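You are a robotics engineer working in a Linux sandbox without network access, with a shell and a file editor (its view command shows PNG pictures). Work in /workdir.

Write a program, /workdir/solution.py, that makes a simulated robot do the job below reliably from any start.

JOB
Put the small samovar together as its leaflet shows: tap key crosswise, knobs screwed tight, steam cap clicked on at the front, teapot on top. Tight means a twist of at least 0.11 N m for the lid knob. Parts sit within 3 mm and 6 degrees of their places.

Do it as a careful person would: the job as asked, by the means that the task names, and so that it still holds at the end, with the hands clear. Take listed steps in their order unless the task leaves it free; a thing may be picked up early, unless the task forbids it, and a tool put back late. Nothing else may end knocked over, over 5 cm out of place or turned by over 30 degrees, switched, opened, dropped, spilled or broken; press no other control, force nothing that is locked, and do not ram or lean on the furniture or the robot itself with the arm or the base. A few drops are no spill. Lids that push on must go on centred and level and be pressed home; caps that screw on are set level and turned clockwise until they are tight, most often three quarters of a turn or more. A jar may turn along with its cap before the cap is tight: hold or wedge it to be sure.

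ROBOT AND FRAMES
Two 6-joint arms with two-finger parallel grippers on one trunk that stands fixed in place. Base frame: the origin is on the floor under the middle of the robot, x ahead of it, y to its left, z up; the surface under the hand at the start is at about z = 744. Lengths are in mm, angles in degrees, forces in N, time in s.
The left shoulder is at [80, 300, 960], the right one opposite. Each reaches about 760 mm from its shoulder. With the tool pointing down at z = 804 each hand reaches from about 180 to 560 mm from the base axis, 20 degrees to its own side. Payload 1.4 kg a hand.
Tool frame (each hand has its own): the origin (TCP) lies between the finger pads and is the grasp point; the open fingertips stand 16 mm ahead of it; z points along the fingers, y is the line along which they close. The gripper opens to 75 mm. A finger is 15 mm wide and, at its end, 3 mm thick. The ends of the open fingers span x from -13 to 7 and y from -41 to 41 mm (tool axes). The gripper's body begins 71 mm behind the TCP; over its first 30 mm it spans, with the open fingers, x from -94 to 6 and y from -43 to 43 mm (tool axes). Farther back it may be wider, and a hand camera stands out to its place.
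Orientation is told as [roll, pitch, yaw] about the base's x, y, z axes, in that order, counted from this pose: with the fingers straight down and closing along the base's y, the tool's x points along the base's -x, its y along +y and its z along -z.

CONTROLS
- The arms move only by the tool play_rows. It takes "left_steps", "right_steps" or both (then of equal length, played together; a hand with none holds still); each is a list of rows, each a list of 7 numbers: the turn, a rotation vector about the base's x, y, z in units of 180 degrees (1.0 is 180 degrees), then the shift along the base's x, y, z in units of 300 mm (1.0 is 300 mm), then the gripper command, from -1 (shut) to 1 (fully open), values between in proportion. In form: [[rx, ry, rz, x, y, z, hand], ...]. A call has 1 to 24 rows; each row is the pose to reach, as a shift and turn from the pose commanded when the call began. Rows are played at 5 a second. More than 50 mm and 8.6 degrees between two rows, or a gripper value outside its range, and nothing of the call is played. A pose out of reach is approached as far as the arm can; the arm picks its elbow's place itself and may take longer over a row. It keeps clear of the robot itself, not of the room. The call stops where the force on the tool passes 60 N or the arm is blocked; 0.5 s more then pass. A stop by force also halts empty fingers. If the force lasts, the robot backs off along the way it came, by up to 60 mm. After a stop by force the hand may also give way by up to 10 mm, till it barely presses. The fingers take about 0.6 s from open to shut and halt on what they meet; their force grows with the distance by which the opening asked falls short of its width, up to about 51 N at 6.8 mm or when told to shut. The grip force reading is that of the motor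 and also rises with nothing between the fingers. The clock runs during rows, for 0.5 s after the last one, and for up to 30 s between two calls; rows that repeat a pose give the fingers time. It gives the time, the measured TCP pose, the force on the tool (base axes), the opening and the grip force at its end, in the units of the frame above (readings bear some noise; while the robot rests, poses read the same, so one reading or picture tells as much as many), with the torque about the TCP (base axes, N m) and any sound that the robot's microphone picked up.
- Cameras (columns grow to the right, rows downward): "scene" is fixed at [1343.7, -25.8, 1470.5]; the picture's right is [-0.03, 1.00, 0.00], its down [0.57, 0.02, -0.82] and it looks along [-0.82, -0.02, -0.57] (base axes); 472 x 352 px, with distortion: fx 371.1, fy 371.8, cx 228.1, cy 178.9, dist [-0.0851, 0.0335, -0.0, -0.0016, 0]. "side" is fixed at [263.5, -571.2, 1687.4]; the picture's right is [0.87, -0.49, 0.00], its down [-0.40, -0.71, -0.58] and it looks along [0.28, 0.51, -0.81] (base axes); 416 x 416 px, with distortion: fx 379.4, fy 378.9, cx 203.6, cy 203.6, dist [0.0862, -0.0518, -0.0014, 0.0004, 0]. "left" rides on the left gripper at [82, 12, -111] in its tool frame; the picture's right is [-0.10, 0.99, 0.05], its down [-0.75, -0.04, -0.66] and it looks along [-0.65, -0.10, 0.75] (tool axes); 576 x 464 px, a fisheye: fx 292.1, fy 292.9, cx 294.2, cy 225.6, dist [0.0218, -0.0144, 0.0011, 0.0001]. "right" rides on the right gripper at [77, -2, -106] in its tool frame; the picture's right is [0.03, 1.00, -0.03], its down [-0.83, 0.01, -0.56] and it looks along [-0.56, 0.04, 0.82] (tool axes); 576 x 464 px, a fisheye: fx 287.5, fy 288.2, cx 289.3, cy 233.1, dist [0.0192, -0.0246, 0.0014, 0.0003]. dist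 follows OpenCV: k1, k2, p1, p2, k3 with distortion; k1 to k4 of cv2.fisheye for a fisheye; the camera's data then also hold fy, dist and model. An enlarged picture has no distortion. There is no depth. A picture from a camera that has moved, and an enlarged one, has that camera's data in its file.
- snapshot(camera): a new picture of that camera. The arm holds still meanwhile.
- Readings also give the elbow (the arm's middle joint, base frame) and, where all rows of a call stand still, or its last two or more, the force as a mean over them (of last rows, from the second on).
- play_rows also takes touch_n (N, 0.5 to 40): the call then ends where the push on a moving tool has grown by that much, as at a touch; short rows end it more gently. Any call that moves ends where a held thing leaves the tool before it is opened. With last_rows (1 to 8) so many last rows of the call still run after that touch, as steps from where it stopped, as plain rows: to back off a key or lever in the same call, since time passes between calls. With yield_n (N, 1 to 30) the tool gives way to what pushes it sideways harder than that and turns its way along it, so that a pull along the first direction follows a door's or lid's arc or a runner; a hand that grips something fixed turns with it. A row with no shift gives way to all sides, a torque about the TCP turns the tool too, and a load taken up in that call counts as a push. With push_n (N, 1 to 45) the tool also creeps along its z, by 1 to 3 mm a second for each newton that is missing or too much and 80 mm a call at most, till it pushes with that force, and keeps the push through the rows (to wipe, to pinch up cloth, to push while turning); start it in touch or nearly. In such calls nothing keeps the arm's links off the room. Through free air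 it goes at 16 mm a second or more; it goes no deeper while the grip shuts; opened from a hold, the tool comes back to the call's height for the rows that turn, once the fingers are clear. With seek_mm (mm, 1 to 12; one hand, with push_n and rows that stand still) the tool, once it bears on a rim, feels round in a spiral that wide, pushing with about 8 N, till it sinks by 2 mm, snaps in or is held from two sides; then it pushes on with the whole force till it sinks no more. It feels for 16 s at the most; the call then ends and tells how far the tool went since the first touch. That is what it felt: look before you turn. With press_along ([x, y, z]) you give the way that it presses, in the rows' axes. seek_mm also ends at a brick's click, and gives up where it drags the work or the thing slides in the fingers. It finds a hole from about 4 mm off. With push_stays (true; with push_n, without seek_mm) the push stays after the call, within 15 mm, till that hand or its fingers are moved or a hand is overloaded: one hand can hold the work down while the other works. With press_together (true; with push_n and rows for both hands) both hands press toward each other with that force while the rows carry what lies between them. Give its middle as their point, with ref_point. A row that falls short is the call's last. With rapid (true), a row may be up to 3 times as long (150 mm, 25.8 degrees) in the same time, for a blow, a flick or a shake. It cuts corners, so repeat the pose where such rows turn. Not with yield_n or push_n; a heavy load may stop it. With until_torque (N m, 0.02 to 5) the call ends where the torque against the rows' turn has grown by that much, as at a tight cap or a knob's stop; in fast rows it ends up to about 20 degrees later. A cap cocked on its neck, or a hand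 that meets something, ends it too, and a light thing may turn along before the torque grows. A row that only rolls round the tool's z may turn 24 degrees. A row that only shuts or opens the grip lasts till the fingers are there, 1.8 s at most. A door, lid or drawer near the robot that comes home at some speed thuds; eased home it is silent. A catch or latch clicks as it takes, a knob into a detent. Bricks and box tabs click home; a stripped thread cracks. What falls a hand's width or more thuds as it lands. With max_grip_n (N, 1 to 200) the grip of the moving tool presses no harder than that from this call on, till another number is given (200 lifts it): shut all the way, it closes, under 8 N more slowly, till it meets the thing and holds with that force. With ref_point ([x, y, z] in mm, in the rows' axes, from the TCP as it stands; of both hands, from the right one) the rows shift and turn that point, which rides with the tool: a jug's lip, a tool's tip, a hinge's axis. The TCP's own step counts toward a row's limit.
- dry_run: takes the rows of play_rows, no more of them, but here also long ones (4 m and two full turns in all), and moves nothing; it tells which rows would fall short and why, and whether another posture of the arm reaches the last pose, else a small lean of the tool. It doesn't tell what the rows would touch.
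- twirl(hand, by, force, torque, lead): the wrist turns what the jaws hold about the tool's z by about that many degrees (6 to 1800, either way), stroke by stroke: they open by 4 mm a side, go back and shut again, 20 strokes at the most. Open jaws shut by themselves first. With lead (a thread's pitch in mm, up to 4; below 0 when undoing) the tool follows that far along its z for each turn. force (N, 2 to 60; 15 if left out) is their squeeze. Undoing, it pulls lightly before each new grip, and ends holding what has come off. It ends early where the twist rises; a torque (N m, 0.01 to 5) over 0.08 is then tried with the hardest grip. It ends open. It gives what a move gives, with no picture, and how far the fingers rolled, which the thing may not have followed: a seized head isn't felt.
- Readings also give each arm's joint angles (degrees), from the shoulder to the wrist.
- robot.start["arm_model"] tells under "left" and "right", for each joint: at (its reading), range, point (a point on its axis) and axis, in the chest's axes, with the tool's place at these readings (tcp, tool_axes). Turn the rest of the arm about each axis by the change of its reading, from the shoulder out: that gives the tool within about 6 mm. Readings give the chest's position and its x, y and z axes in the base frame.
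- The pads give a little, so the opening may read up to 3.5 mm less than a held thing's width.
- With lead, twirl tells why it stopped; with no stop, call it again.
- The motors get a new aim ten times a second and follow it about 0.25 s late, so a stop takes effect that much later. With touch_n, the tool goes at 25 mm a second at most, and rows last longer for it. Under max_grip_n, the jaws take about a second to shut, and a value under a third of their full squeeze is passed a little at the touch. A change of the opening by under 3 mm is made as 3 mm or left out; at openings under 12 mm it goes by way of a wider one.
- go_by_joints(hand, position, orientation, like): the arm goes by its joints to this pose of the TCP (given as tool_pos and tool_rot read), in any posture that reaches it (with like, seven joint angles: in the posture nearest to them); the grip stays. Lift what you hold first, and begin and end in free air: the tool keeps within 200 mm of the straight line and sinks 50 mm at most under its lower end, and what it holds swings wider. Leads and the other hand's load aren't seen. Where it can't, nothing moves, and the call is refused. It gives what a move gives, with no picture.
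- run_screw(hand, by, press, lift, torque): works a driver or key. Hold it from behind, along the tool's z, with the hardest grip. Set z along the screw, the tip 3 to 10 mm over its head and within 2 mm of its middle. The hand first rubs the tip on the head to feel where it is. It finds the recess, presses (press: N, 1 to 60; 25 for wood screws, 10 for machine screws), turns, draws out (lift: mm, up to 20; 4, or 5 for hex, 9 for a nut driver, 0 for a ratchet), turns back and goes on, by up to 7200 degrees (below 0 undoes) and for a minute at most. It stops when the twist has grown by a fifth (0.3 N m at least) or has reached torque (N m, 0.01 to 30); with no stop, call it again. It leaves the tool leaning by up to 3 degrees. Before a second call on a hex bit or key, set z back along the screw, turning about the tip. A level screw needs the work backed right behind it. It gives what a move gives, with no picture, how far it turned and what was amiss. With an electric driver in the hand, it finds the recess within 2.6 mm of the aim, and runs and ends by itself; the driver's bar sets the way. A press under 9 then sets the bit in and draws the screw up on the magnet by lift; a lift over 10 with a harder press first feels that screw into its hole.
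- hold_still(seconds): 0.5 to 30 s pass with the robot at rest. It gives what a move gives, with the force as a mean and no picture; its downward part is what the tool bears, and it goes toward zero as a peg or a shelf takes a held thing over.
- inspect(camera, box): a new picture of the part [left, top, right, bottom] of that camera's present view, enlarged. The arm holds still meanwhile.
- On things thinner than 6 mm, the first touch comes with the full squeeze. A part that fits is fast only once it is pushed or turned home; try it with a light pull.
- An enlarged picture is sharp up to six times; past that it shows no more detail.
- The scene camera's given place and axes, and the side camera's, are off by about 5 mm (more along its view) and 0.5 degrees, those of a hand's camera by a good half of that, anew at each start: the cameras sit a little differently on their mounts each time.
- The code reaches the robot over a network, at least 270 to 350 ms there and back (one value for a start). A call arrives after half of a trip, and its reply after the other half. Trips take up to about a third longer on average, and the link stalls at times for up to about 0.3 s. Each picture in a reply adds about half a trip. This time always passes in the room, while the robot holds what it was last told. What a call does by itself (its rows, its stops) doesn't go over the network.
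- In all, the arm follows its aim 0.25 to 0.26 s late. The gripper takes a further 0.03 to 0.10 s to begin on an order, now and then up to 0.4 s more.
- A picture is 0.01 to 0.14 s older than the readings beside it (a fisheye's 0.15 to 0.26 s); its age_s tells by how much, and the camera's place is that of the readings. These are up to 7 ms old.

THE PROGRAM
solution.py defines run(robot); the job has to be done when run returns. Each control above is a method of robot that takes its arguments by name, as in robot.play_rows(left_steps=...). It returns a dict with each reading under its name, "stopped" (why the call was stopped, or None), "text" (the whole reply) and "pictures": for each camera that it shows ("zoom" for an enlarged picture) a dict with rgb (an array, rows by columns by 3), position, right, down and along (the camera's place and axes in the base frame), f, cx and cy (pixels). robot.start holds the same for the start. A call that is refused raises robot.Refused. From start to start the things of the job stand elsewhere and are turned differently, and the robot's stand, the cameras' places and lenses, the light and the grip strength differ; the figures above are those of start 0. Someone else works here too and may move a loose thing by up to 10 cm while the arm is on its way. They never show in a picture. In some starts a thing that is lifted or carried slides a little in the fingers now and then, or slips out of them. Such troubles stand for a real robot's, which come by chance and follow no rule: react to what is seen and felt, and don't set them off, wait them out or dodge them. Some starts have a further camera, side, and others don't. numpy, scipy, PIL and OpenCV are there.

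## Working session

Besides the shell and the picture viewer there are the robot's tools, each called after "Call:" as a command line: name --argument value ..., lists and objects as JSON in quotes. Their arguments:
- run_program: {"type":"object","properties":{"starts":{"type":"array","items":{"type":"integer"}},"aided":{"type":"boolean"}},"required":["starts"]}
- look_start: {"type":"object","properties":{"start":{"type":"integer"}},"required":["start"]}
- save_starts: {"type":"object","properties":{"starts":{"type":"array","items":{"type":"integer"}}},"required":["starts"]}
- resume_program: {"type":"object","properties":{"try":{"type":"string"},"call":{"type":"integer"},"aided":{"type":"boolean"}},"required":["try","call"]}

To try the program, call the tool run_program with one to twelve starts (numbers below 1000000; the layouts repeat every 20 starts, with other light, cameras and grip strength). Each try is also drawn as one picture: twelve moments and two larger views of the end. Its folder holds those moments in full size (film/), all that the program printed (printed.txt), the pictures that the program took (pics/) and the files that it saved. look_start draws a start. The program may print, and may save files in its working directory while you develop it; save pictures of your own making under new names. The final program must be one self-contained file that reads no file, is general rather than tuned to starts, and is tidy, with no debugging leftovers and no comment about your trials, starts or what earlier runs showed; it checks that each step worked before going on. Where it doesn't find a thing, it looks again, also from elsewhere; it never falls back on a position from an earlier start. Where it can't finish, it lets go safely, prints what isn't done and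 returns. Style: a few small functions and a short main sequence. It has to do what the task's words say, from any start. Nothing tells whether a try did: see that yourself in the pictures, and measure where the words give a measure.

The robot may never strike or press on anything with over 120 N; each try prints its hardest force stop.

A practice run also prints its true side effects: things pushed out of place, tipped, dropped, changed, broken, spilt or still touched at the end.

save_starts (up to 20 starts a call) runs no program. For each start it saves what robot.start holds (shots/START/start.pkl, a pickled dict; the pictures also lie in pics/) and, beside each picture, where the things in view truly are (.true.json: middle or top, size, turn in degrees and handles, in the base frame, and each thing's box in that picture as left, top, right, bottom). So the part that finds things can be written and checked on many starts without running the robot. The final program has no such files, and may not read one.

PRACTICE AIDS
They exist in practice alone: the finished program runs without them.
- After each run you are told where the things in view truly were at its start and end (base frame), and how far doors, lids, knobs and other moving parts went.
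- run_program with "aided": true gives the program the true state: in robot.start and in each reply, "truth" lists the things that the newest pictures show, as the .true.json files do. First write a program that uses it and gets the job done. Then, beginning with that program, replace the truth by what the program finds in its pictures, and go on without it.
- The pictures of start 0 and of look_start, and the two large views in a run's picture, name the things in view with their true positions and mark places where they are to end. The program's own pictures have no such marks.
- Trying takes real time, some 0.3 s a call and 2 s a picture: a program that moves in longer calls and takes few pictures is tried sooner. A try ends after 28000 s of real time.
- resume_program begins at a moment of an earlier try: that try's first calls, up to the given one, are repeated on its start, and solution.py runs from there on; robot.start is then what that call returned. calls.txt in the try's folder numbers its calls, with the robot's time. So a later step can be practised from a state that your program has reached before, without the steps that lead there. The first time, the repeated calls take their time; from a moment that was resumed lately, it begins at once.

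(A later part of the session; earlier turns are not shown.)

```bash
cd /workdir; cat src/h_steps.py
```

```text
# ---------------------------------------------------------------- handling

TIGHT = 0.11  # N m


def parking(arm):
    return aimed(65 * arm.side, 25, [230, 630 * arm.side, 1060])


def make_way(arm):
    """Takes an arm from its starting pose up and out of the cameras' view."""
    up = aimed(heading(arm.pose[:3, 3] - arm.base), 25, [*arm.pose[:2, 3], 1060])
    arm.follow(glide([arm.pose, up, aimed(30 * arm.side, 25, [370, 480 * arm.side, 1060]), parking(arm)], arm.base), 45)


def travel(bench, arm, goal):
    """Takes a hand to a goal by a clear way."""
    arm.follow(route(bench, arm, goal), 40)


def parked(arm):
    return norm(gap(arm.pose, parking(arm))[:3]) < 60


def park(bench, arm):
    if not parked(arm):
        travel(bench, arm, parking(arm))


def take_stock(bench):
    """Clears the view and finds everything. If the fixed cameras miss the samovar, the hands look over the table too."""
    for arm in bench.arms:
        make_way(arm)
    for k, arm in enumerate(bench.arms):
        with contextlib.suppress(Trouble):
            return survey(bench, bench.arms[:k])
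        travel(bench, arm, aimed(-50 * arm.side, 45, [350, 200 * arm.side, 1060]))
    survey(bench, bench.arms)


def overlook(bench, arm, turn):
    """Takes a hand to where its camera has the whole samovar in view."""
    base = bench.body.pose[:3, 3]
    bearing = heading(base - arm.base) + turn
    tools = np.array([aimed(bearing, 35, base + rot(bearing * UP) @ [-back, 0, 290]) for back in range(120, 400, 10)])
    travel(bench, arm, tools[np.minimum(posture(arm.base, tools)[0], 6).argmax()])


def get_bearings(bench, arm):
    """Learns an arm's errors from two looks at the samovar, before it goes near anything."""
    for turn in (25, -20):
        overlook(bench, arm, turn)
        if arm.finger_match < 0.33:
            arm.find_fingers()
        if see(bench, arm, bench.body, 45, 85 if bench.begun else 180).match > FAIR:
            arm.knows_errors = True


def clasp(arm, thing, tool, width):
    """Shuts the fingers on a thing, at a tool pose close by. Gives the thing's pose in the tool's frame."""
    if not arm.settle(tool, 1.0):
        raise Trouble("the fingers have met something")
    hold, arm.width = inv(arm.pose) @ thing.pose, width
    arm.set_grip(0, max_grip_n=thing.squeeze)
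    if abs(arm.opening + 1.5 - width) > 3.5:
        raise Trouble(f"the fingers have missed the {thing.name}")
    return hold


def take_hold(arm, thing, tool, width):
    arm.hold = clasp(arm, thing, tool, width)
    arm.held, thing.astray = thing, False


def straddle(arm, thing, tool, width):
    """Lays the fingers, some way apart, onto a thing."""
    arm.set_grip(width, max_grip_n=thing.squeeze)
    if not arm.settle(raised(tool, 4), 1.0):
        raise Trouble("the fingers have met something")
    arm.creep(raised(tool, -1))
    arm.held, arm.hold, arm.width = thing, inv(tool) @ thing.pose, width


def lookout(bench, place):
    """The arm and the tool pose that give the clearest view of a place on the table."""
    options, obstacles = [], bench.obstacles(with_boards=False)
    for arm in bench.arms:
        tools = np.array([aimed(heading(place - arm.base) + turn, lean, place) @ shift(-18, 0, -172)
                          for turn in range(-80, 81, 20) for lean in range(-30, 51, 10)])
        sight = place + np.linspace(0.15, 0.9, 12)[:, None] * ((tools @ arm.mount)[:, None, :3, 3] - place)
        room = np.minimum(posture(arm.base, tools)[0], clearance(bench, arm, tools, WIDE_OPEN, obstacles)[:, 0] - 15)
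        merit = room + 0.3 * distance_of(sight, np.zeros(12), obstacles) - 20 * tools[:, 2, 2] - norm(place - arm.base) / 50
        options += [(m, arm, tool) for m, tool in zip(merit[room > 4], tools[room > 4])]
    return max(options, key=lambda option: option[0], default=(0, None, None))[1:]


def call_up(bench, arm):
    """Gets an arm ready for work, and the other one out of its way."""
    if not bench.other(arm).claim:
        park(bench, bench.other(arm))
    if not arm.knows_errors:
        get_bearings(bench, arm)


def hiding_places(bench, thing):
    """The places at which to look for a missing part, the likeliest first."""
    hints = [*thing.last_near, thing.home.centre]
    grid = [np.array([x, y, bench.level]) for x in range(210, 661, 112) for y in range(-660, 661, 120)]
    grid = [place for place in grid if norm((place - bench.body.pose[:3, 3])[:2]) > 45]
    return bench.ledges(thing) + sorted(grid, key=lambda place: min(norm((place - hint)[:2]) for hint in hints))[:36]


def seek(bench, thing):
    """Looks for a missing part with the hands' cameras. A search that has been broken off goes on where it was."""
    thing.unsearched = thing.unsearched or hiding_places(bench, thing)
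    while thing.unsearched:
        place = thing.unsearched.pop(0)
        arm, tool = lookout(bench, place)
        if arm:
            call_up(bench, arm)
            travel(bench, arm, tool)
            if find_nearby(bench, arm, thing, place, 90):
                return
    raise Trouble("it is nowhere to be seen")


def make_out(bench, arm, thing, reach):
    """Finds a thing with the camera of a hand that has come for it."""
    if thing is bench.body:
        spot(bench, arm, thing, reach, 25)
    elif thing.seated:
        misfit(bench, arm, thing, reach)
    elif see(bench, arm, thing, reach, 180).match < FAIR:
        if not any(find_nearby(bench, arm, thing, thing.centre, wider) for wider in (45, 120)):
            thing.miss()
            raise Trouble("it is not where it was")
    thing.sure = True


def misfit(bench, arm, thing, reach=15.0):
    """Looks at a seated part and at what it sits on. Gives the angle by which it is turned from its place."""
    for at_parent, at_thing in [((reach, 25), (6, 25)), ((45, 85), (35, 180))][not thing.sure:]:
        spot(bench, arm, thing.parent, *at_parent)
        if see(bench, arm, thing, *at_thing, anchor=False).match > FAIR:
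            break
    else:
        if thing.sure or thing.tight or thing.done and thing is not bench.key:
            thing.sure = False
        else:
            thing.lose(thing.centre)
            find_cocked(bench, arm, thing)
        raise Trouble(f"the {thing.name} is not to be seen on its seat")
    error, fast = gap(thing.goal, thing.pose), thing.done or thing.tight or thing.fastens and thing.sure
    thing.sure = True
    if norm(error[:3]) > 6 + thing.rest * thing.fastens and not fast:
        thing.seated = False
        raise Trouble("it does not sit in its place")
    return wrap(error[5], thing.period) if thing.period else 0


def visit(bench, thing, planner):
    """Brings a hand, with open fingers, to where it sees the grasp that a planner picks. Gives the planner's move."""
    move = planner(bench, thing)
    if move.cost > 50:
        raise OutOfReach(f"no grasp of the {thing.name} is in reach")
    call_up(bench, move.arm)
    travel(bench, move.arm, vantage(thing.pose @ move.grasp, move.width))
    move.arm.set_grip(move.width + PLAY)
    return move


def approach(bench, thing, planner):
    """Brings a hand just short of the grasp that a planner picks. Gives the planner's move."""
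    for reach in (25, 15, 15, 15, 15):
        expected, move = thing.pose, visit(bench, thing, planner)
        arm = move.arm
        make_out(bench, arm, thing, reach)
        tools = np.array([thing.pose @ move.grasp])
        room = min(posture(arm.base, tools)[0][0], clearance(bench, arm, tools, arm.grip, [])[0, 0] + 6)
        if norm(gap(expected, thing.pose)) < 5 and room > 1:
            break
    else:
        raise Trouble("it does not lie still")
    travel(bench, arm, backed_off(thing.pose @ move.grasp, move.width, 26))
    arm.settle(backed_off(thing.pose @ move.grasp, move.width, 22), 2.0)
    if see(bench, arm, thing).match < FAIR:
        raise Trouble("it is not to be seen from close by")
    arm.creep(backed_off(thing.pose @ move.grasp, move.width, 20))
    return move


def pick(bench, thing):
    """Takes a part up for its next move, and gives that move."""
    if plan_turn(bench, thing).cost > 50:
        thing.miss()
        raise Trouble("no hand gets at it where it seems to be")
    move = approach(bench, thing, plan)
    if thing is bench.key and bench.stand.pose is None and thing.pose[2, 2] > 0.98:
        bench.stand.pose = shift(*thing.pose[:2, 3], bench.level)
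    take_hold(move.arm, thing, thing.pose @ move.grasp, move.width)
    thing.seated = False
    move.arm.rise(32)
    see_held(bench, move.arm, 6)
    return move


def let_go(arm):
    """Takes back any push and opens the fingers."""
    if arm.held and not arm.held.seated:
        arm.held.pose = arm.pose @ arm.hold
    arm.held, arm.claim = None, []
    arm.ease()
    arm.set_grip(arm.width + PLAY)


def release(arm):
    """Lets go and draws the hand back."""
    if arm.held or arm.grip == 0:
        let_go(arm)
    arm.creep(arm.pose, backed_off(arm.pose, arm.width, 30), vantage(arm.pose, arm.width))


def set_down(bench, arm, goals):
    """Sets the held thing down at the easiest of some poses."""
    _, goal = min((placing(bench, arm, T, 30, {0: 0}) for T in goals or [arm.held.pose]), key=lambda option: option[0])
    travel(bench, arm, raised(goal, 25) @ inv(arm.hold))
    see_held(bench, arm, 6)
    arm.settle(raised(goal, 10) @ inv(arm.hold), 1.2)
    arm.lower(goal @ inv(arm.hold), 12)
    release(arm)


def line_up(bench, arm):
    """Brings the held part just over its seat. Gives the pose that it is to have there."""
    thing = arm.held
    turn = inv(thing.goal) @ seating(bench, arm)[1]

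    def over(height):
        return raised(thing.goal @ turn, thing.depth + height) @ inv(arm.hold)

    travel(bench, arm, over(30))
    for reach, turns in [(20, 30)] + 3 * [(5, 0)]:
        if see_held(bench, arm, 8).match < FAIR and see_held(bench, arm, 15).match < FAIR:
            raise Trouble("it is not to be seen between the fingers")
        spot(bench, arm, thing.parent, reach, turns, (thing.goal[:3, 3] + thing.depth * UP, 35))
        in_line = reach == 5 and norm(gap(arm.pose, over(7))[:2]) < 2.5
        arm.settle(over(7), 0.7 if in_line else 1.2)
        if in_line:
            break
    return thing.goal @ turn


def sink(bench, arm, goal):
    """Lowers the held part to a pose, rubbing it round where it is held up. Gives the height that is left."""
    hold = arm.hold
    if 2.5 < arm.lower(goal @ inv(hold)) < 12:  # it may only have slid in the fingers
        see_held(bench, arm, 8)
        arm.hold = arm.hold if norm(gap(hold, arm.hold)[:3]) > 2.5 else hold
    tool = goal @ inv(arm.hold)
    left, before = gap(tool, arm.pose)[2], np.inf
    while 2.5 < left < before - 1.5:
        arm.rub(raised(tool, left), 2.5)
        left, before = gap(tool, arm.pose)[2], left
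        if left < before - 1.5:
            left = arm.lower(tool)
    if left < 4 and not arm.held.loose_fit:
        arm.rub(tool, 0)
    return gap(tool, arm.pose)[2]


def insert(bench, arm):
    """Sets the held part into its seat, as far as it goes without force."""
    thing = arm.held
    for attempt, distance in enumerate((0, 0, 1.5, 1.5, 1.5, 2.5, 2.5, 2.5)):
        aside = shift(*(rot(137.5 * attempt * UP) @ [distance, 0, 0]))
        goal = raised(line_up(bench, arm), thing.rest)
        left = sink(bench, arm, aside @ goal)
        if left < 2.5:
            thing.pose, thing.seated = goal, True
            return
        arm.rise(max(thing.depth - thing.rest - left, 0) + 14)
    raise Trouble("it does not go into its seat")


def seat(bench, thing):
    """Takes a loose part to its seat, by way of stopovers if need be. Gives the arm that has set it there."""
    if thing.pose is None:
        seek(bench, thing)
    arm = bench.holder(thing)
    if arm and seating(bench, arm)[0] > 30:
        set_down(bench, arm, stopovers(bench, thing))
    for _ in range(4):
        if not bench.holder(thing):
            move = pick(bench, thing)
            if move.stopover is not None:
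                set_down(bench, move.arm, [move.stopover])
    arm = bench.holder(thing)
    if not arm:
        raise Trouble("no grasp suits its seat")
    insert(bench, arm)
    release(arm)
    return arm


def steady(bench, part, planner):
    """Has one hand hold the samovar by a handle, for the other one to work at a part."""
    move = approach(bench, bench.body, partial(plan_hold, part=part, planner=planner))
    tool = bench.body.pose @ move.grasp
    clasp(move.arm, bench.body, tool, move.width)
    move.arm.claim = [tool, vantage(tool, move.width)]


def draw_closer(bench, near_enough):
    """Slides the samovar by a handle toward where the hands reach it best, if it is far from there."""
    if norm(bench.body.pose[:2, 3] - HANDY) > near_enough:
        move = approach(bench, bench.body, plan_drag)
        hold = clasp(move.arm, bench.body, bench.body.pose @ move.grasp, move.width)
        move.arm.creep(move.stopover @ inv(hold))
        bench.update(bench.body, move.stopover)
        release(move.arm)


def stroke(bench, arm, sweep, drift):
    """Turns the held knob clockwise and leads it back by its drift. Near the thread's end it goes in short steps and
    braces the lid against turning along. Tells whether the twist has stayed well over TIGHT."""
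    knob, start = arm.held, arm.pose
    angle, excess, last = 0, 0.0, knob.turned >= FREE_THREAD
    brace, against = 1.0 * last, unit(np.cross(UP, knob.centre - bench.lid.centre))
    while angle < sweep + 12 * (excess > 0):
        step = sweep if not last else 2 if excess else 6
        path = [shift(*(-drift * a / sweep)) @ about(knob.centre, -a * UP) @ start for a in range(angle, angle + step + 1, 2)]
        arm.creep(*path, push=steadying(bench, knob, 7) + brace * against)
        angle, knob.turned = angle + step, knob.turned + step
        brace = np.clip(brace + 0.25 * gap(arm.pose, path[-1])[:3] @ against, -2, 6)
        excess = max(excess + arm.twist - 1.5 * TIGHT, 0) * last
        if excess > 0.15:
            return True
    return False


def wind(bench, knob, end):
    """Turns a knob on its stud, stroke by stroke, till it is tight or has turned by end degrees in all. Gives the arm."""
    move = approach(bench, knob, plan_strokes)
    arm, place = move.arm, knob.centre
    while True:
        take_hold(arm, knob, knob.pose @ move.grasp, move.width)
        knob.tight = stroke(bench, arm, min(move.sweep, end - knob.turned), (knob.centre - place)[:2])
        if knob.tight or knob.turned >= end:
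            release(arm)
            return arm
        let_go(arm)
        arm.follow([about(knob.centre, -a * UP) @ knob.pose @ move.grasp for a in range(move.sweep, -1, -5)], 9)
        if see(bench, arm, knob, anchor=False).match < FAIR:
            raise Trouble("it is not to be seen on its stud")


def screw_tight(bench, knob):
    """Runs a knob down its stud, then tightens it. Gives the arm."""
    if knob.turned < FREE_THREAD:
        wind(bench, knob, FREE_THREAD)
    steady(bench, knob, plan_strokes)
    arm = wind(bench, knob, knob.turned + FREE_THREAD)
    if not knob.tight:
        knob.sure = False
        raise Trouble("it does not come tight")
    knob.pose = knob.goal
    return arm


def press_home(bench, cap):
    """Presses the steam cap onto its vent, harder and harder till it clicks. Gives the arm.

    The grip slackens along with the push, so that the fingers cannot prise the cap off again.
    """
    if cap.presses:
        draw_closer(bench, 80)
    if not cap.presses % 2:
        steady(bench, cap, plan_press)
    move = approach(bench, cap, plan_press)
    arm, engage = move.arm, straddle if move.width == ASTRIDE else take_hold
    engage(arm, cap, cap.pose @ move.grasp, move.width)
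    tool, way, cap.presses = raised(arm.pose, -2), steadying(bench, cap, 1), cap.presses + 1
    limit = hardest_push(arm.base, tool, cap.centre, way)
    forces = np.linspace(0, limit, int(limit / 4) + 2)
    for reached in forces[1:]:
        if not arm.press(tool, reached * way) or bench.clicked and reached > 6 or arm.load > 46:
            break
    for force in forces[forces < reached][::-1]:
        arm.press(tool, force * way, max_grip_n=round(force + 4))
    release(arm)
    if not bench.clicked:
        raise Trouble("it has not clicked on")
    cap.pose = cap.goal
    return arm


def straighten(bench, thing, turn):
    """Turns a seated part about its axis. Any but the key is raised a little for that, and centred. Gives the arm."""
    lifted = thing is not bench.key
    step = np.r_[gap(thing.pose, thing.goal)[:2] * lifted, 0, 0, 0, turn]
    move = approach(bench, thing, partial(plan_turn, turn=turn))
    arm, start = move.arm, raised(thing.pose, 1.5 * lifted)
    take_hold(arm, thing, thing.pose @ move.grasp, move.width)
    if thing.loose_fit:
        see_held(bench, arm)
    path = [moved(start, share * step) @ inv(arm.hold) for share in np.linspace(0, 1, 8)]
    arm.creep(*path)
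    arm.settle(path[-1], 0.7 if thing.loose_fit else 1.0)
    bench.update(thing, moved(thing.pose, step))
    release(arm)
    return arm


def sweep_round(bench, key):
    """Turns the seated key farther than a hand can turn with it: one finger pushes a wing along. Gives the arm."""
    move = approach(bench, key, plan_sweep)
    arm, tool, wing = move.arm, key.pose @ move.grasp, key.pose[:3, 0]
    across, ahead = tool[:3, 1], np.cross(tool[:3, 1], UP)
    aside = -7.5 * across * np.sign(across @ (wing * (wing @ ahead) + 0.3 * bench.body.pose[:3, 1]))
    start = shift(*(aside - 26 * ahead)) @ tool
    arm.creep(raised(start, 20))
    arm.set_grip(25)
    arm.settle(start, 1.0)
    arm.creep(shift(*(aside + 4 * ahead)) @ tool)
    key.pose = key.pose @ spin(gap(key.pose, key.goal)[5])
    take_hold(arm, key, tool, 6)
    release(arm)
    return arm


def check_seat(bench, arm, thing):
    """Makes sure that a part sits in its place, and sets it straight if need be."""
    leeway = 1.2 if thing.done else 1.0
    for _ in range(9):
        if thing is bench.pot:
            overlook(bench, arm, 0)
        turn = misfit(bench, arm, thing)
        if max(abs(turn) / thing.turn_tolerance, norm(gap(thing.goal, thing.pose)[:2]) / thing.shift_tolerance) < leeway:
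            if not thing.loose_fit:
                bench.update(thing, thing.goal @ spin(turn))
            return
        leeway = min(leeway + 0.15 * (abs(turn) < 15), 1.45)
        far_off = thing is bench.key and abs(turn) > 45
        arm = sweep_round(bench, thing) if far_off else straighten(bench, thing, -np.clip(turn, -35, 35))
    raise Trouble("it does not sit straight")


def install(bench, thing):
    """Puts a part in its place, makes it fast and checks it."""
    arm = None if thing.seated else seat(bench, thing)
    if thing in bench.knobs and not thing.tight:
        arm = screw_tight(bench, thing)
    if thing is bench.cap and not bench.clicked:
        arm = press_home(bench, thing)
    check_seat(bench, arm or visit(bench, thing, plan_turn).arm, thing)
    for part in thing.disturbs:
        check_seat(bench, visit(bench, part, plan_turn).arm, part)
    for arm in bench.arms:
        if arm.claim:
            release(arm)


def back_out(bench, arm, upward):
    """Takes a hand a little away from what it is at: straight up with a loose part, else open and back."""
    if upward or arm.held and not arm.held.seated:
        arm.rise(arm.held.depth + 15 if arm.held else 40)
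    elif arm.held or arm.grip == 0 or clearance(bench, arm, arm.pose[None], arm.opening, bench.obstacles())[0, 0] < 12:
        release(arm)


def withdraw(bench, arm):
    """Frees a hand from what it is at, and takes it out of the way. A part that is deep in its seat stays there."""
    if arm.held and not arm.held.seated and norm(gap(arm.pose @ arm.hold, arm.held.goal)[:3]) < 0.3 * arm.held.depth:
        arm.held.pose, arm.held.seated = arm.pose @ arm.hold, True
    for attempt in range(5):
        with contextlib.suppress(Trouble, bench.robot.Refused):
            if not parked(arm):
                back_out(bench, arm, upward=attempt % 2)
                park(bench, arm)
            arm.find_aim()
            if parked(arm):
                return


def recover(bench, thing, trouble):
    """After any trouble with a part the hands withdraw, and everything is looked for anew."""
    print(f"{thing.name}: {trouble}")
    thing.failures += 1
    if thing.failures > 9:
        raise trouble
    for arm in sorted(bench.arms, key=lambda arm: len(arm.claim)):
        withdraw(bench, arm)
    survey(bench)


def assemble(bench):
    """Installs the parts in their order, and any that has come out of its place again."""
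    too_far = False
    while thing := next((part for part in bench.parts if not part.done), None):
        try:
            if too_far:
                draw_closer(bench, 150)
            install(bench, thing)
            thing.done, too_far = True, False
        except (Trouble, bench.robot.Refused) as trouble:
            too_far = isinstance(trouble, OutOfReach)
            recover(bench, thing, trouble)


def finish(bench):
    """Puts back what a hand still holds, takes the hands clear and tells what is not done."""
    for arm in bench.arms:
        with contextlib.suppress(Trouble, bench.robot.Refused):
            if arm.held and not arm.held.seated:
                set_down(bench, arm, stopovers(bench, arm.held))
        withdraw(bench, arm)
    missing = [thing.name for thing in bench.parts if not thing.done]
    print("Not done: " + ", ".join(missing) if missing else "The samovar is put together.")


def run(robot):
    bench = Bench(robot)
    try:
        take_stock(bench)
        assemble(bench)
    except (Trouble, robot.Refused) as trouble:
        print(f"Giving up: {trouble}")
    finish(bench)
```

```bash
cd /workdir; cat src/g_sight.py src/e_world.py
```

```text
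# ---------------------------------------------------------------- finding things

def in_sight(picture, points):
    """The pixels of some points, and which of the points the picture shows."""
    pixels = picture.project(points)
    seen = ((pixels > 0) & (pixels < picture.size - 1)).all(1)
    for shape, place in picture.blockers:
        seen[seen] = ~shape.hides(apply(inv(place), points[seen]), apply(inv(place), picture.pose[:3, 3]))
    return np.round(pixels).astype(int), seen


def tinted(picture, thing, pixels):
    return TINTS[thing.tint](*picture.rgb[pixels[:, 1], pixels[:, 0]].T / picture.brightness)


def likeness(picture, thing, T):
    """From 0 to 1: how much of a thing would be in sight at this pose, and how far the picture has its colour there.

    It is 0 where the thing cannot be: where it has been missed, or inside another thing.
    """
    centre = apply(T, thing.shape.centre)
    misses_allowed = 1 if norm(centre - picture.pose[:3, 3]) < 500 else 0
    if sum(norm(centre - place) < 15 for place in thing.not_at) > misses_allowed:
        return 0.0
    for shape, place in picture.blockers:
        inside = apply(inv(place), centre)
        if norm(inside - shape.centre) < 0.4 * shape.radius or shape.distance(inside[None], 10)[0] < 2:
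            return 0.0
    pixels, seen = in_sight(picture, apply(T, thing.shape.core.skin))
    return min(tinted(picture, thing, pixels[seen]).sum() / len(seen) / 0.7, 1.0)


def resting_spread(thing, height, T):
    """How far the pose of a thing that rests on the table may be from one that was guessed."""
    tilt = 5 if thing.astray else 1.5
    return [30, 30, height, tilt, tilt, 30] if T[2, 2] > 0.99 else [30, 30, max(height, 2.5), 10, 10, 20]


def search(bench, picture, thing, middle, reach, height=0.8):
    """The best fit of a thing that rests, in any of its ways, within reach of a point and at its height."""
    picture, shape = bench.blocked(picture, thing), bench.figure(thing)
    cell = max(0.14 * norm(picture.pose[:3, 3] - middle), shape.radius)
    count = int(np.ceil(2 * reach / cell))
    steps = (np.arange(count) - (count - 1) / 2) * 2 * reach / count
    places = [middle + [x, y, 0] for x in steps for y in steps]
    best = Fit(np.eye(4))
    for tilt in thing.tilts:
        period = 360 if tilt else 0 if shape.marks else thing.period
        guesses = [thing.resting(tilt, turn, place) for place in places for turn in np.arange(0, period or 1, 15)]
        starts = []
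        for T, _ in candidates(picture, shape.core, guesses, 1.2 * reach / count, level=True)[:200]:
            if len(starts) < 8 and bench.can_rest(thing, T) and likeness(picture, thing, T) > 0.5:
                starts.append(2 * [bench.grounded(thing, T, picture.pose[:3, 3])])
        fit = locate([picture], shape, starts, partial(resting_spread, thing, height), 180,
                     lambda f: f.match * likeness(picture, thing, f.pose))
        fit.match *= likeness(picture, thing, fit.pose)
        best = max(best, fit, key=lambda f: f.match)
    return best


def view_of(bench, camera, point, radius):
    """An enlarged picture from a fixed camera."""
    lens = bench.fixed[camera]
    picture = enlarge(bench.robot, camera, lens, apply(inv(lens.pose), point), radius)
    picture.pose[:3, 3], picture.blockers = lens.pose[:3, 3], [(TRUNK, np.eye(4))]
    return picture


def sight_samovar(bench, look):
    """The best fit of the samovar, anywhere in the arms' reach, in one camera; look gives that camera's picture of a ball."""
    middle, height = np.array([460.0, -50.0, bench.level]), 12 if bench.body.pose is None else 0.8
    fit = search(bench, look(middle + 60 * UP, 360), bench.body, middle, 270, height)
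    if fit.match > 0.1:
        place = np.r_[fit.pose[:2, 3], bench.level]
        fit = search(bench, look(place + BODY.core.centre, 150), bench.body, place, 50, height)
    return fit


def find_samovar(bench, arms):
    """Finds the samovar, and with it the table's height. The fixed cameras' places are made to agree on it."""
    looks = [partial(view_of, bench, camera) for camera in bench.fixed] + [arm.look for arm in arms]
    fits, first = [sight_samovar(bench, look) for look in looks], bench.body.pose is None
    best = max(fits, key=lambda f: f.match)
    if best.match > FAIR:
        reversed_by_error = bench.begun and abs(gap(bench.body.pose, best.pose)[5]) > 90
        bench.update(bench.body, upright(best.pose, BODY) @ spin(180 * reversed_by_error))
    elif first:
        raise Trouble("the samovar is not to be seen")
    if first:
        bench.level = best.pose[2, 3]
        for lens, fit in zip(bench.fixed.values(), fits):
            lens.pose[:3, 3] += gap(fit.pose, best.pose)[:3] * (fit.match > FAIR)


def find_board(bench, board, side):
    """Finds the blue board on one side of the samovar by its colour, then by its edges."""
    middle = bench.on_board(bench.body.pose[:2, 3] + [0, 300 * side])
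    steps = np.arange(-260, 261, 4.0)
    grid = middle + np.array([(x, y, 0) for y in steps for x in steps])
    votes, pictures = np.zeros(len(grid), np.float32), []
    for camera in bench.fixed:
        pictures.append(bench.blocked(view_of(bench, camera, middle, 300), board))
        pixels, seen = in_sight(pictures[-1], grid)
        votes[seen] += tinted(pictures[-1], board, pixels[seen]) - 0.05
    found = []
    for turn in range(-180, 0, 3):
        inside = (abs(apply(spin(-turn), grid - middle)[:, :2]) < [102, 135]).all(1)
        scores = cv2.filter2D(votes.reshape(len(steps), -1), -1, np.float32(inside).reshape(len(steps), -1),
                              borderType=cv2.BORDER_CONSTANT)
        found.append((scores.max(), turn, scores.argmax()))
    _, turn, k = max(found)
    T = pose(rot(turn * UP), grid[k] - BOARD_TOP * UP)
    board.pose = refine(pictures[:1], board.shape, T, T, [5, 5, 0.5, 0.2, 0.2, 2], (3, 2, 1.5, 1)).pose


def upright(T, shape):
    """A pose stood upright about the shape's middle."""
    return about(apply(T, shape.centre), rotvec(swing(T[:3, 2], UP))) @ T


def see(bench, arm, thing, reach=8.0, turns=0, detail=None, anchor=True):
    """Looks at a standing thing with a hand's camera. With anchor that puts the hand's pose right, else the thing's.

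    reach and turns tell how far it may be from where it is thought to be; detail is a ball to enlarge as well.
    """
    shape, standing, loose = bench.figure(thing), thing.pose[2, 2] > 0.98, thing.parent and not thing.seated
    level = standing and not (loose and thing.astray)
    pictures = [bench.blocked(arm.look(thing.centre, 0.9 * shape.radius + reach), thing)]
    steps = min(turns, 90) // 15 * (thing is bench.key)
    twists = 15 * np.arange(-steps, steps + 1) if standing or not turns else (0, -14, 14, 166, 180, 194)
    guesses = [about(thing.centre, twist * UP) @ thing.pose for twist in twists]
    spread = np.r_[np.full(3, reach), 3, 3, 5] if level else np.r_[np.full(3, reach), 3 + np.full(3, min(turns, 7))]
    fit, before = fit_near(pictures[0], shape, guesses, reach, spread, turns * standing), arm.pose
    if fit.match < (thing.fair if loose else FAIR) or loose and fit.match < GOOD and likeness(pictures[0], thing, fit.pose) < 0.3:
        return Fit(fit.pose)
    if detail:
        pictures.append(bench.blocked(arm.look(apply(fit.pose @ inv(thing.pose), detail[0]), detail[1]), thing))
        fit = refine(pictures, shape, explore(pictures, shape, fit.pose, fit.pose, spread, 2.5), fit.pose, spread, (1.5, 1.0), 400)
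    if level:
        doubt = np.linalg.inv(fit.information + np.diag(1 / spread ** 2))[3:5, 3:5]
        arm.learn_level(fit.pose[:3, 2], 6 * doubt + 0.15 * np.eye(2))
        for picture in pictures:
            picture.move(arm.pose @ inv(before))
        T = arm.pose @ inv(before) @ fit.pose
        fit = refine(pictures, shape, T, upright(T, shape), [reach, reach, reach, 0.3, 0.3, 5], (1.5, 1.0), 400)
    step = anchor * (apply(thing.pose, shape.core.centre) - apply(fit.pose, shape.core.centre))
    if norm(arm.offset + step) > 40 or arm.knows_errors and norm(step[:2]) > 18:  # it is the thing that has moved
        moving = bench.body if thing.seated else thing
        bench.update(moving, shift(*-step[:2]) @ moving.pose)
        step[:2] = 0
    arm.offset = arm.offset + step
    bench.update(thing, thing.unspun(shift(*step) @ fit.pose, thing.pose))
    return fit


def spot(bench, arm, thing, reach, turns, detail=None):
    """Sees a part of the samovar, and looks farther round if it is not where it was."""
    if see(bench, arm, thing, reach, turns, detail).match < FAIR and see(bench, arm, thing, 45, 30, detail).match < FAIR:
        raise Trouble(f"the {thing.name} is not where it was")


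def see_held(bench, arm, reach=3.0):
    """Looks at the thing in a hand and notes how it sits between the fingers."""
    thing, tool = arm.held, arm.pose
    picture = bench.blocked(arm.look(apply(tool @ arm.hold, thing.shape.centre), 0.9 * thing.shape.radius + reach + 4), thing)
    axes = np.kron(np.eye(2), tool[:3, :3])
    spread = axes @ np.diag([reach, 1.5, reach, 2, 4 + reach / 2, 2]) ** 2 @ axes.T
    pivots = (0, -10, 10) if reach > 5 else (0,)
    fit = fit_near(picture, thing.shape, [tool @ pose(rot([0, a, 0])) @ arm.hold for a in pivots], reach, spread, 12)
    if fit.match > FAIR:
        arm.hold = thing.unspun(inv(arm.pose) @ fit.pose, arm.hold)
    return fit


def find(bench, thing):
    """Finds a loose part with the fixed cameras: where it was last, or by its board."""
    best, places = Fit(np.eye(4)), [*map(bench.on_board, [thing.home.centre, *thing.last_near]), *bench.ledges(thing)]
    for place, camera in itertools.product(places, bench.fixed):
        if (camera, *place) not in bench.views:
            bench.views[(camera, *place)] = view_of(bench, camera, place, 200)
        best = max(best, search(bench, bench.views[(camera, *place)], thing, place, 175), key=lambda f: f.match)
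        if best.match > GOOD:
            break
    if best.match > (GOOD + 0.06 * len(thing.not_at) if thing.sure or thing.not_at else FAIR):
        thing.pose, thing.sure = best.pose, best.match > GOOD
    return best


def find_nearby(bench, arm, thing, place, reach):
    """Looks for a loose part near a place with a hand's camera. Tells whether it is there."""
    place = np.r_[place[:2], max(bench.floor(place), bench.level + BOARD_TOP)]
    fit = search(bench, arm.look(place, reach + thing.shape.radius), thing, place, reach, 5)
    found = fit.match > thing.fair + 0.1
    if found:
        thing.pose = upright(fit.pose, thing.shape) if fit.pose[2, 2] > 0.99 else fit.pose
    return found


def find_cocked(bench, arm, thing):
    """Looks with a hand's camera whether a missing part stands cocked, half out of its seat."""
    mouth, half_out = apply(thing.goal, thing.depth * UP), raised(thing.goal, 0.6 * thing.depth)
    guesses = [about(mouth, rot(way * UP) @ [tilt, 0, 0]) @ half_out @ spin(turn)
               for tilt in (12, 25) for way in range(0, 360, 30) for turn in range(0, thing.period or 1, 30)]
    picture = bench.blocked(arm.look(apply(half_out, thing.shape.centre), thing.shape.radius + 25), thing)
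    fit = fit_near(picture, thing.shape, guesses, 8, [6, 6, 6, 8, 8, 15], grain=1)
    if fit.match > thing.fair + 0.07:
        thing.pose, thing.sure = fit.pose, True


def survey(bench, arms=()):
    """Finds everything on the table, the large things first. Some arms' cameras may help to look for the samovar."""
    bench.views.clear()
    find_samovar(bench, arms)
    for board, side in zip(bench.boards, (1, -1)):
        find_board(bench, board, side)
    for thing in sorted(bench.parts, key=lambda t: -t.shape.radius):
        if not thing.seated and not bench.holder(thing):
            find(bench, thing)


# ---------------------------------------------------------------- things and where they are

BOARD_TOP, LID_TOP = 9.0, 13.0
FAIR, GOOD = 0.25, 0.42  # matches of an outline
TINTS = {"brass": lambda r, g, b: b < 0.62 * r,
         "dark": lambda r, g, b: np.clip((0.8 - np.maximum(r, b)) / 0.35, 0, 1) * (b > 0.5 * r) * (b < 1.35 * r + 0.06),
         "white": lambda r, g, b: (g > 0.45) & (b > 0.55 * r) & (b < 1.3 * r),
         "blue": lambda r, g, b: (b > 1.1 * r + 0.05) & (b > g)}


class Grip:
    """A way to take a thing: at some height and way out from its axis, where it has some width, from some turns about
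    the axis. cost tells how far the grip is shunned, seat_cost how much more so at the seat."""

    def __init__(self, height, width, turns=range(0, 360, 10), out=0.0, cost=0.0, seat_cost=0.0, when_upright=True):
        self.point, self.width, self.turns = (out, 0, height), width, turns
        self.cost, self.seat_cost, self.when_upright = cost, seat_cost, when_upright


class Thing:
    """A thing on the table.

    period: the turn after which it looks the same, 0 if it is round; tilts: the ways it may lie; home: where to look
    first; parent and seat: its place in the finished samovar; depth: how far it sinks into that place.
    """

    def __init__(self, name, shape, tint, period=0, tilts=(0,), home=None, grips=(), parent=None, seat=None, depth=0.0):
        self.name, self.shape, self.tint, self.period, self.tilts, self.home = name, shape, tint, period, tilts, home
        self.grips, self.parent, self.seat, self.depth = grips, parent, seat, depth
        self.pose, self.sure, self.seated, self.tight, self.done = None, False, False, False, False
        self.last_near, self.not_at, self.unsearched, self.failures, self.turned, self.presses = [], [], [], 0, 0, 0
        self.astray = False  # whether it may have come to rest aslant, on something else
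        self.squeeze, self.weight = 30.0, 0.15  # N
        self.fair = FAIR  # the least match by which a hand's camera knows it on the table
        self.disturbs = []  # the parts that are checked again once this one is in place
        self.rest = 0.0  # how far over its seat it is let go
        self.fastens, self.loose_fit, self.turn_tolerance, self.shift_tolerance = False, False, 3.5, np.inf
        self.pad_depths, self.viewing_lean, self.tilts_after_fall = (9, 13) if len(tilts) > 1 else (9,), 50, tilts
        self.skews = {0: 0}  # the turns with which it may be set into its seat, to be straightened there, and their costs

    @property
    def centre(self):
        return apply(self.pose, self.shape.centre)

    @property
    def goal(self):
        return self.parent.pose @ self.seat

    def lose(self, place):
        """Notes that it has gone missing near a place."""
        self.pose, self.seated, self.sure, self.done, self.astray = None, False, False, False, True
        self.last_near, self.unsearched, self.turned, self.tilts = [place], [], 0, self.tilts_after_fall

    def miss(self):
        """Notes that it is not where it was taken to be: it has been moved, or something else was taken for it."""
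        self.not_at.append(self.centre)
        if self.sure:
            self.lose(self.centre)
        self.pose = None

    def slip(self, place):
        """Notes that it has fallen from a place. Over its seat, it may have dropped into it."""
        done = self.done
        self.lose(place)
        if norm((place - self.goal[:3, 3])[:2]) < 12:
            self.pose, self.seated, self.done = self.goal, True, done

    def unspun(self, T, before):
        """A new pose; if the thing is round, without a turn about its axis from the pose before."""
        return T if self.period else pose(swing(before[:3, 2], T[:3, 2]) @ before[:3, :3], T[:3, 3])

    def resting(self, tilt, turn, place):
        """Its pose when it lies on a surface with its middle over a place."""
        R = rot(turn * UP) @ rot([tilt, 0, 0])
        middle = R @ self.shape.core.centre
        return pose(R, place - np.r_[middle[:2], (self.shape.corners @ R[2]).min() * (tilt > 0)])


class Bench:
    """The robot, the table's height and all things on the table."""

    def __init__(self, robot):
        self.robot, self.level, self.rng = robot, 744.0, np.random.default_rng(0)
        self.sounds = []
        self.arms = [Arm(robot, hand, self.sounds) for hand in HANDS]
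        self.fixed = {name: Lens(data) for name, data in robot.start["pictures"].items() if name not in HANDS}
        self.views = {}
        handles = [Grip(136, width, turns, out) for width, turns in ((14.2, (90, 270)), (49.8, (0, 180))) for out in (-98.2, 98.2)]
        self.body = Thing("samovar", BODY, "brass", 360, grips=handles)
        left, right = self.boards = [Thing(name, BOARD, "blue", 180) for name in ("lid board", "teapot board")]
        self.stand = Thing("key stand", KEY_STAND, "brass")
        flats = range(15, 360, 30)
        key_grips = [Grip(43, 6, (0, 180)), Grip(43, 33, (90, 270)),
                     *[Grip(11, 11.8, (turn, turn + 180), when_upright=False) for turn in range(60, 121, 15)]]
        pot_grips = [Grip(33, 7.4, [180], 57), Grip(33, 7.4, [0], 57, 1, 25), Grip(58.5, 47, flats, 0, 5, 9)]
        self.key = Thing("tap key", KEY, "brass", 180, (0, 100, 118), left, key_grips, self.body, shift(0, -102.1, 66), 20)
        self.lid = Thing("lid", LID, "brass", 360, (0,), left, [Grip(24, 49, flats)], self.body, shift(z=146.3), 53)
        self.knobs = [Thing(f"lid knob {k + 1}", KNOB, "dark", 0, (0, 90), left, [Grip(24, 22.6)],
                            self.lid, shift(x, 0, LID_TOP), 10) for k, x in enumerate((-52.6, 52.6))]
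        self.cap = Thing("steam cap", CAP, "brass", 0, (0, 90), right, [Grip(11, 18.7)], self.lid, shift(0, -48, LID_TOP), 8)
        self.crown = Thing("crown", CROWN, "brass", 0, (0,), right, [Grip(32, 72), Grip(8, 49.4, when_upright=False)],
                           self.lid, shift(z=30.5), 23)
        self.pot = Thing("teapot", POT, "white", 360, (0,), right, pot_grips, self.lid, shift(z=61.5), 7)
        self.pot_lid = Thing("teapot lid", POT_LID, "white", 0, (0, 127), right, [Grip(24.5, 14.8)], self.pot, shift(z=53.5), 7)
        for small, rest in zip((*self.knobs, self.cap), (3.0, 3.0, 1.7)):
            small.fastens, small.squeeze, small.rest, small.fair = True, 200.0, rest, 0.33
        for loose in (self.crown, self.pot, self.pot_lid):
            loose.loose_fit, loose.rest = True, 1.5
        self.lid.weight, self.crown.weight, self.pot.weight = 1.7, 0.5, 0.9
        self.lid.turn_tolerance, self.crown.shift_tolerance, self.pot.shift_tolerance = 2.2, 1.8, 1.8
        for skew in (30, 60, 90, -60, -30):
            self.key.skews[skew], self.pot.skews[skew], self.pot.skews[-skew] = 12, 3 + abs(skew) / 30, 3 + abs(skew) / 30
        self.key.viewing_lean, self.lid.viewing_lean, self.pot.viewing_lean = 130, 60, 45
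        for thing, tilts in ((self.lid, (13, 26)), (self.crown, (15, 68, 180)), (self.pot, (15, 63, 90, 125, 180))):
            thing.tilts_after_fall = (0, *tilts)
        self.knobs[1].disturbs, self.cap.disturbs, self.pot_lid.disturbs = [self.lid], [self.lid], [self.pot, self.key]
        self.parts = [self.key, self.lid, *self.knobs, self.cap, self.crown, self.pot, self.pot_lid]

    @property
    def clicked(self):
        """Whether the steam cap was heard to snap on, and not to pop off again."""
        return self.sounds[-1:] == ["snap"]

    @property
    def begun(self):
        """Whether any part is in place, so that the way the samovar faces is beyond doubt."""
        return any(part.done for part in self.parts)

    def other(self, arm):
        return self.arms[arm is self.arms[0]]

    def holder(self, thing):
        return next((arm for arm in self.arms if arm.held is thing), None)

    def standing(self, but=()):
        """The things whose places are known and that no hand holds."""
        return [t for t in (self.body, self.stand, *self.boards, *self.parts)
                if t.pose is not None and t not in but and not self.holder(t)]

    def obstacles(self, but=(), with_boards=True):
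        """Shapes and poses of the things that the arms keep clear of."""
        found = [(t.shape, t.pose) for t in self.standing(but) if with_boards or t not in self.boards]
        return found + [(t.shape, t.goal) for t in self.parts if t.pose is None and t.last_near]

    def free_places(self, thing, count=5):
        """Points near a thing, on or between the boards, that are far from all other things and from the boards' edges."""
        grid = np.r_[thing.centre[:2], self.level] + [(x, y, 0) for x in range(-180, 181, 15) for y in range(-180, 181, 15)]
        grid[:, 2] = [self.floor(p) for p in grid]
        rim = max(thing.shape.core.radius, 36) * np.r_[np.eye(2, 3), -np.eye(2, 3)]
        flat = [all(self.floor(p + step) == p[2] for step in rim) for p in grid]
        table = ConvexHull(np.vstack([apply(t.pose, t.shape.core.corners)[:, :2] for t in self.standing(self.parts)])).equations
        inside = (grid[:, :2] @ table[:, :2].T + table[:, 2]).max(1) < -30
        grid = grid[np.array(flat) & inside & (abs(grid[:, 0] - 420) < 130)]
        low, high = (np.min([shape.distance(apply(inv(T), grid + height * UP), reach)
                             for shape, T in self.obstacles([thing], with_boards=False)], 0)
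                     for height, reach in ((15, 60), (130, 110)))
        merit, places = low + 0.7 * high - 0.15 * norm(grid - thing.centre, axis=1), []
        for point in grid[np.argsort(-merit)]:
            if len(places) < count and all(norm(point - p) > 45 for p in places):
                places.append(point)
        return places

    def floor(self, point):
        """The height of the board, the table or the samovar's lid under a point."""
        if self.lid.done and point[2] > self.lid.pose[2, 3] and norm((point - self.lid.centre)[:2]) < 70:
            return self.lid.pose[2, 3] + LID_TOP
        on_board = any((abs(apply(inv(b.pose), [*point[:2], self.level])[:2]) < [105, 135]).all()
                       for b in self.boards if b.pose is not None)
        return self.level + BOARD_TOP * on_board

    def can_rest(self, thing, T):
        """Whether a loose thing can stay at a pose: the key stands only in its stand."""
        return thing is not self.key or T[2, 2] < 0.9 or self.stand.pose is None or norm(gap(T, self.stand.pose)[:2]) < 20

    def ledges(self, thing):
        """The middle of the samovar's lid, if a thing has gone missing over it."""
        return [apply(self.lid.pose, LID_TOP * UP) for place in thing.last_near if self.floor(place) > self.level + BOARD_TOP]

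    def on_board(self, point):
        """The point under or over this one at the boards' height."""
        return np.r_[point[:2], self.level + BOARD_TOP]

    def grounded(self, thing, T, eye):
        """A pose moved along the line of sight till the thing rests on what is under it."""
        line = apply(T, thing.shape.centre) - eye
        drop = self.floor(eye + line) - apply(T, thing.shape.corners)[:, 2].min()
        return shift(*(line * drop / line[2])) @ T if thing.parent else T

    def update(self, thing, T):
        """Notes a thing's new pose; the parts that sit on it go along."""
        for part in self.parts:
            if part.seated and part.parent is thing:
                self.update(part, T @ inv(thing.pose) @ part.pose)
        thing.pose = T

    def stack(self, thing):
        """The other things that make up the samovar, if this one is part of it."""
        members = [self.body] + [part for part in self.parts if part.seated]
        return [t for t in self.standing([thing]) if t in members and thing in members]

    def figure(self, thing):
        """The shape of a thing with the parts that are fast on it, hidden in part by the rest of the samovar."""
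        plain, marks, bulk = list(thing.shape.plain), list(thing.shape.marked), []
        for other in self.stack(thing):
            solids = [Placed(solid, inv(thing.pose) @ other.pose) for solid in other.shape.solids]
            shown = (other.done or other.tight) and other.parent is thing is self.lid
            (bulk if not shown else plain if other is self.crown else marks).extend(solids)
        shape = Shape(*plain, marks=marks, bulk=bulk)
        for whole, own in ((shape, thing.shape), (shape.core, thing.shape.core)):
            whole.centre, whole.radius = own.centre, own.radius
        return shape

    def blocked(self, picture, thing):
        """The picture, told which loose things may hide this one."""
        view = copy.copy(picture)
        view.blockers = picture.blockers + [(a.held.shape, a.pose @ a.hold) for a in self.arms if a.held not in (None, thing)]
        view.riders = len(view.blockers)
        view.blockers += [(t.shape, t.pose) for t in self.standing([thing, *self.boards, *self.stack(thing)])]
        view.blockers += [(fingers(round(arm.opening)), arm.pose) for arm in self.arms if arm.claim]
        return view
```

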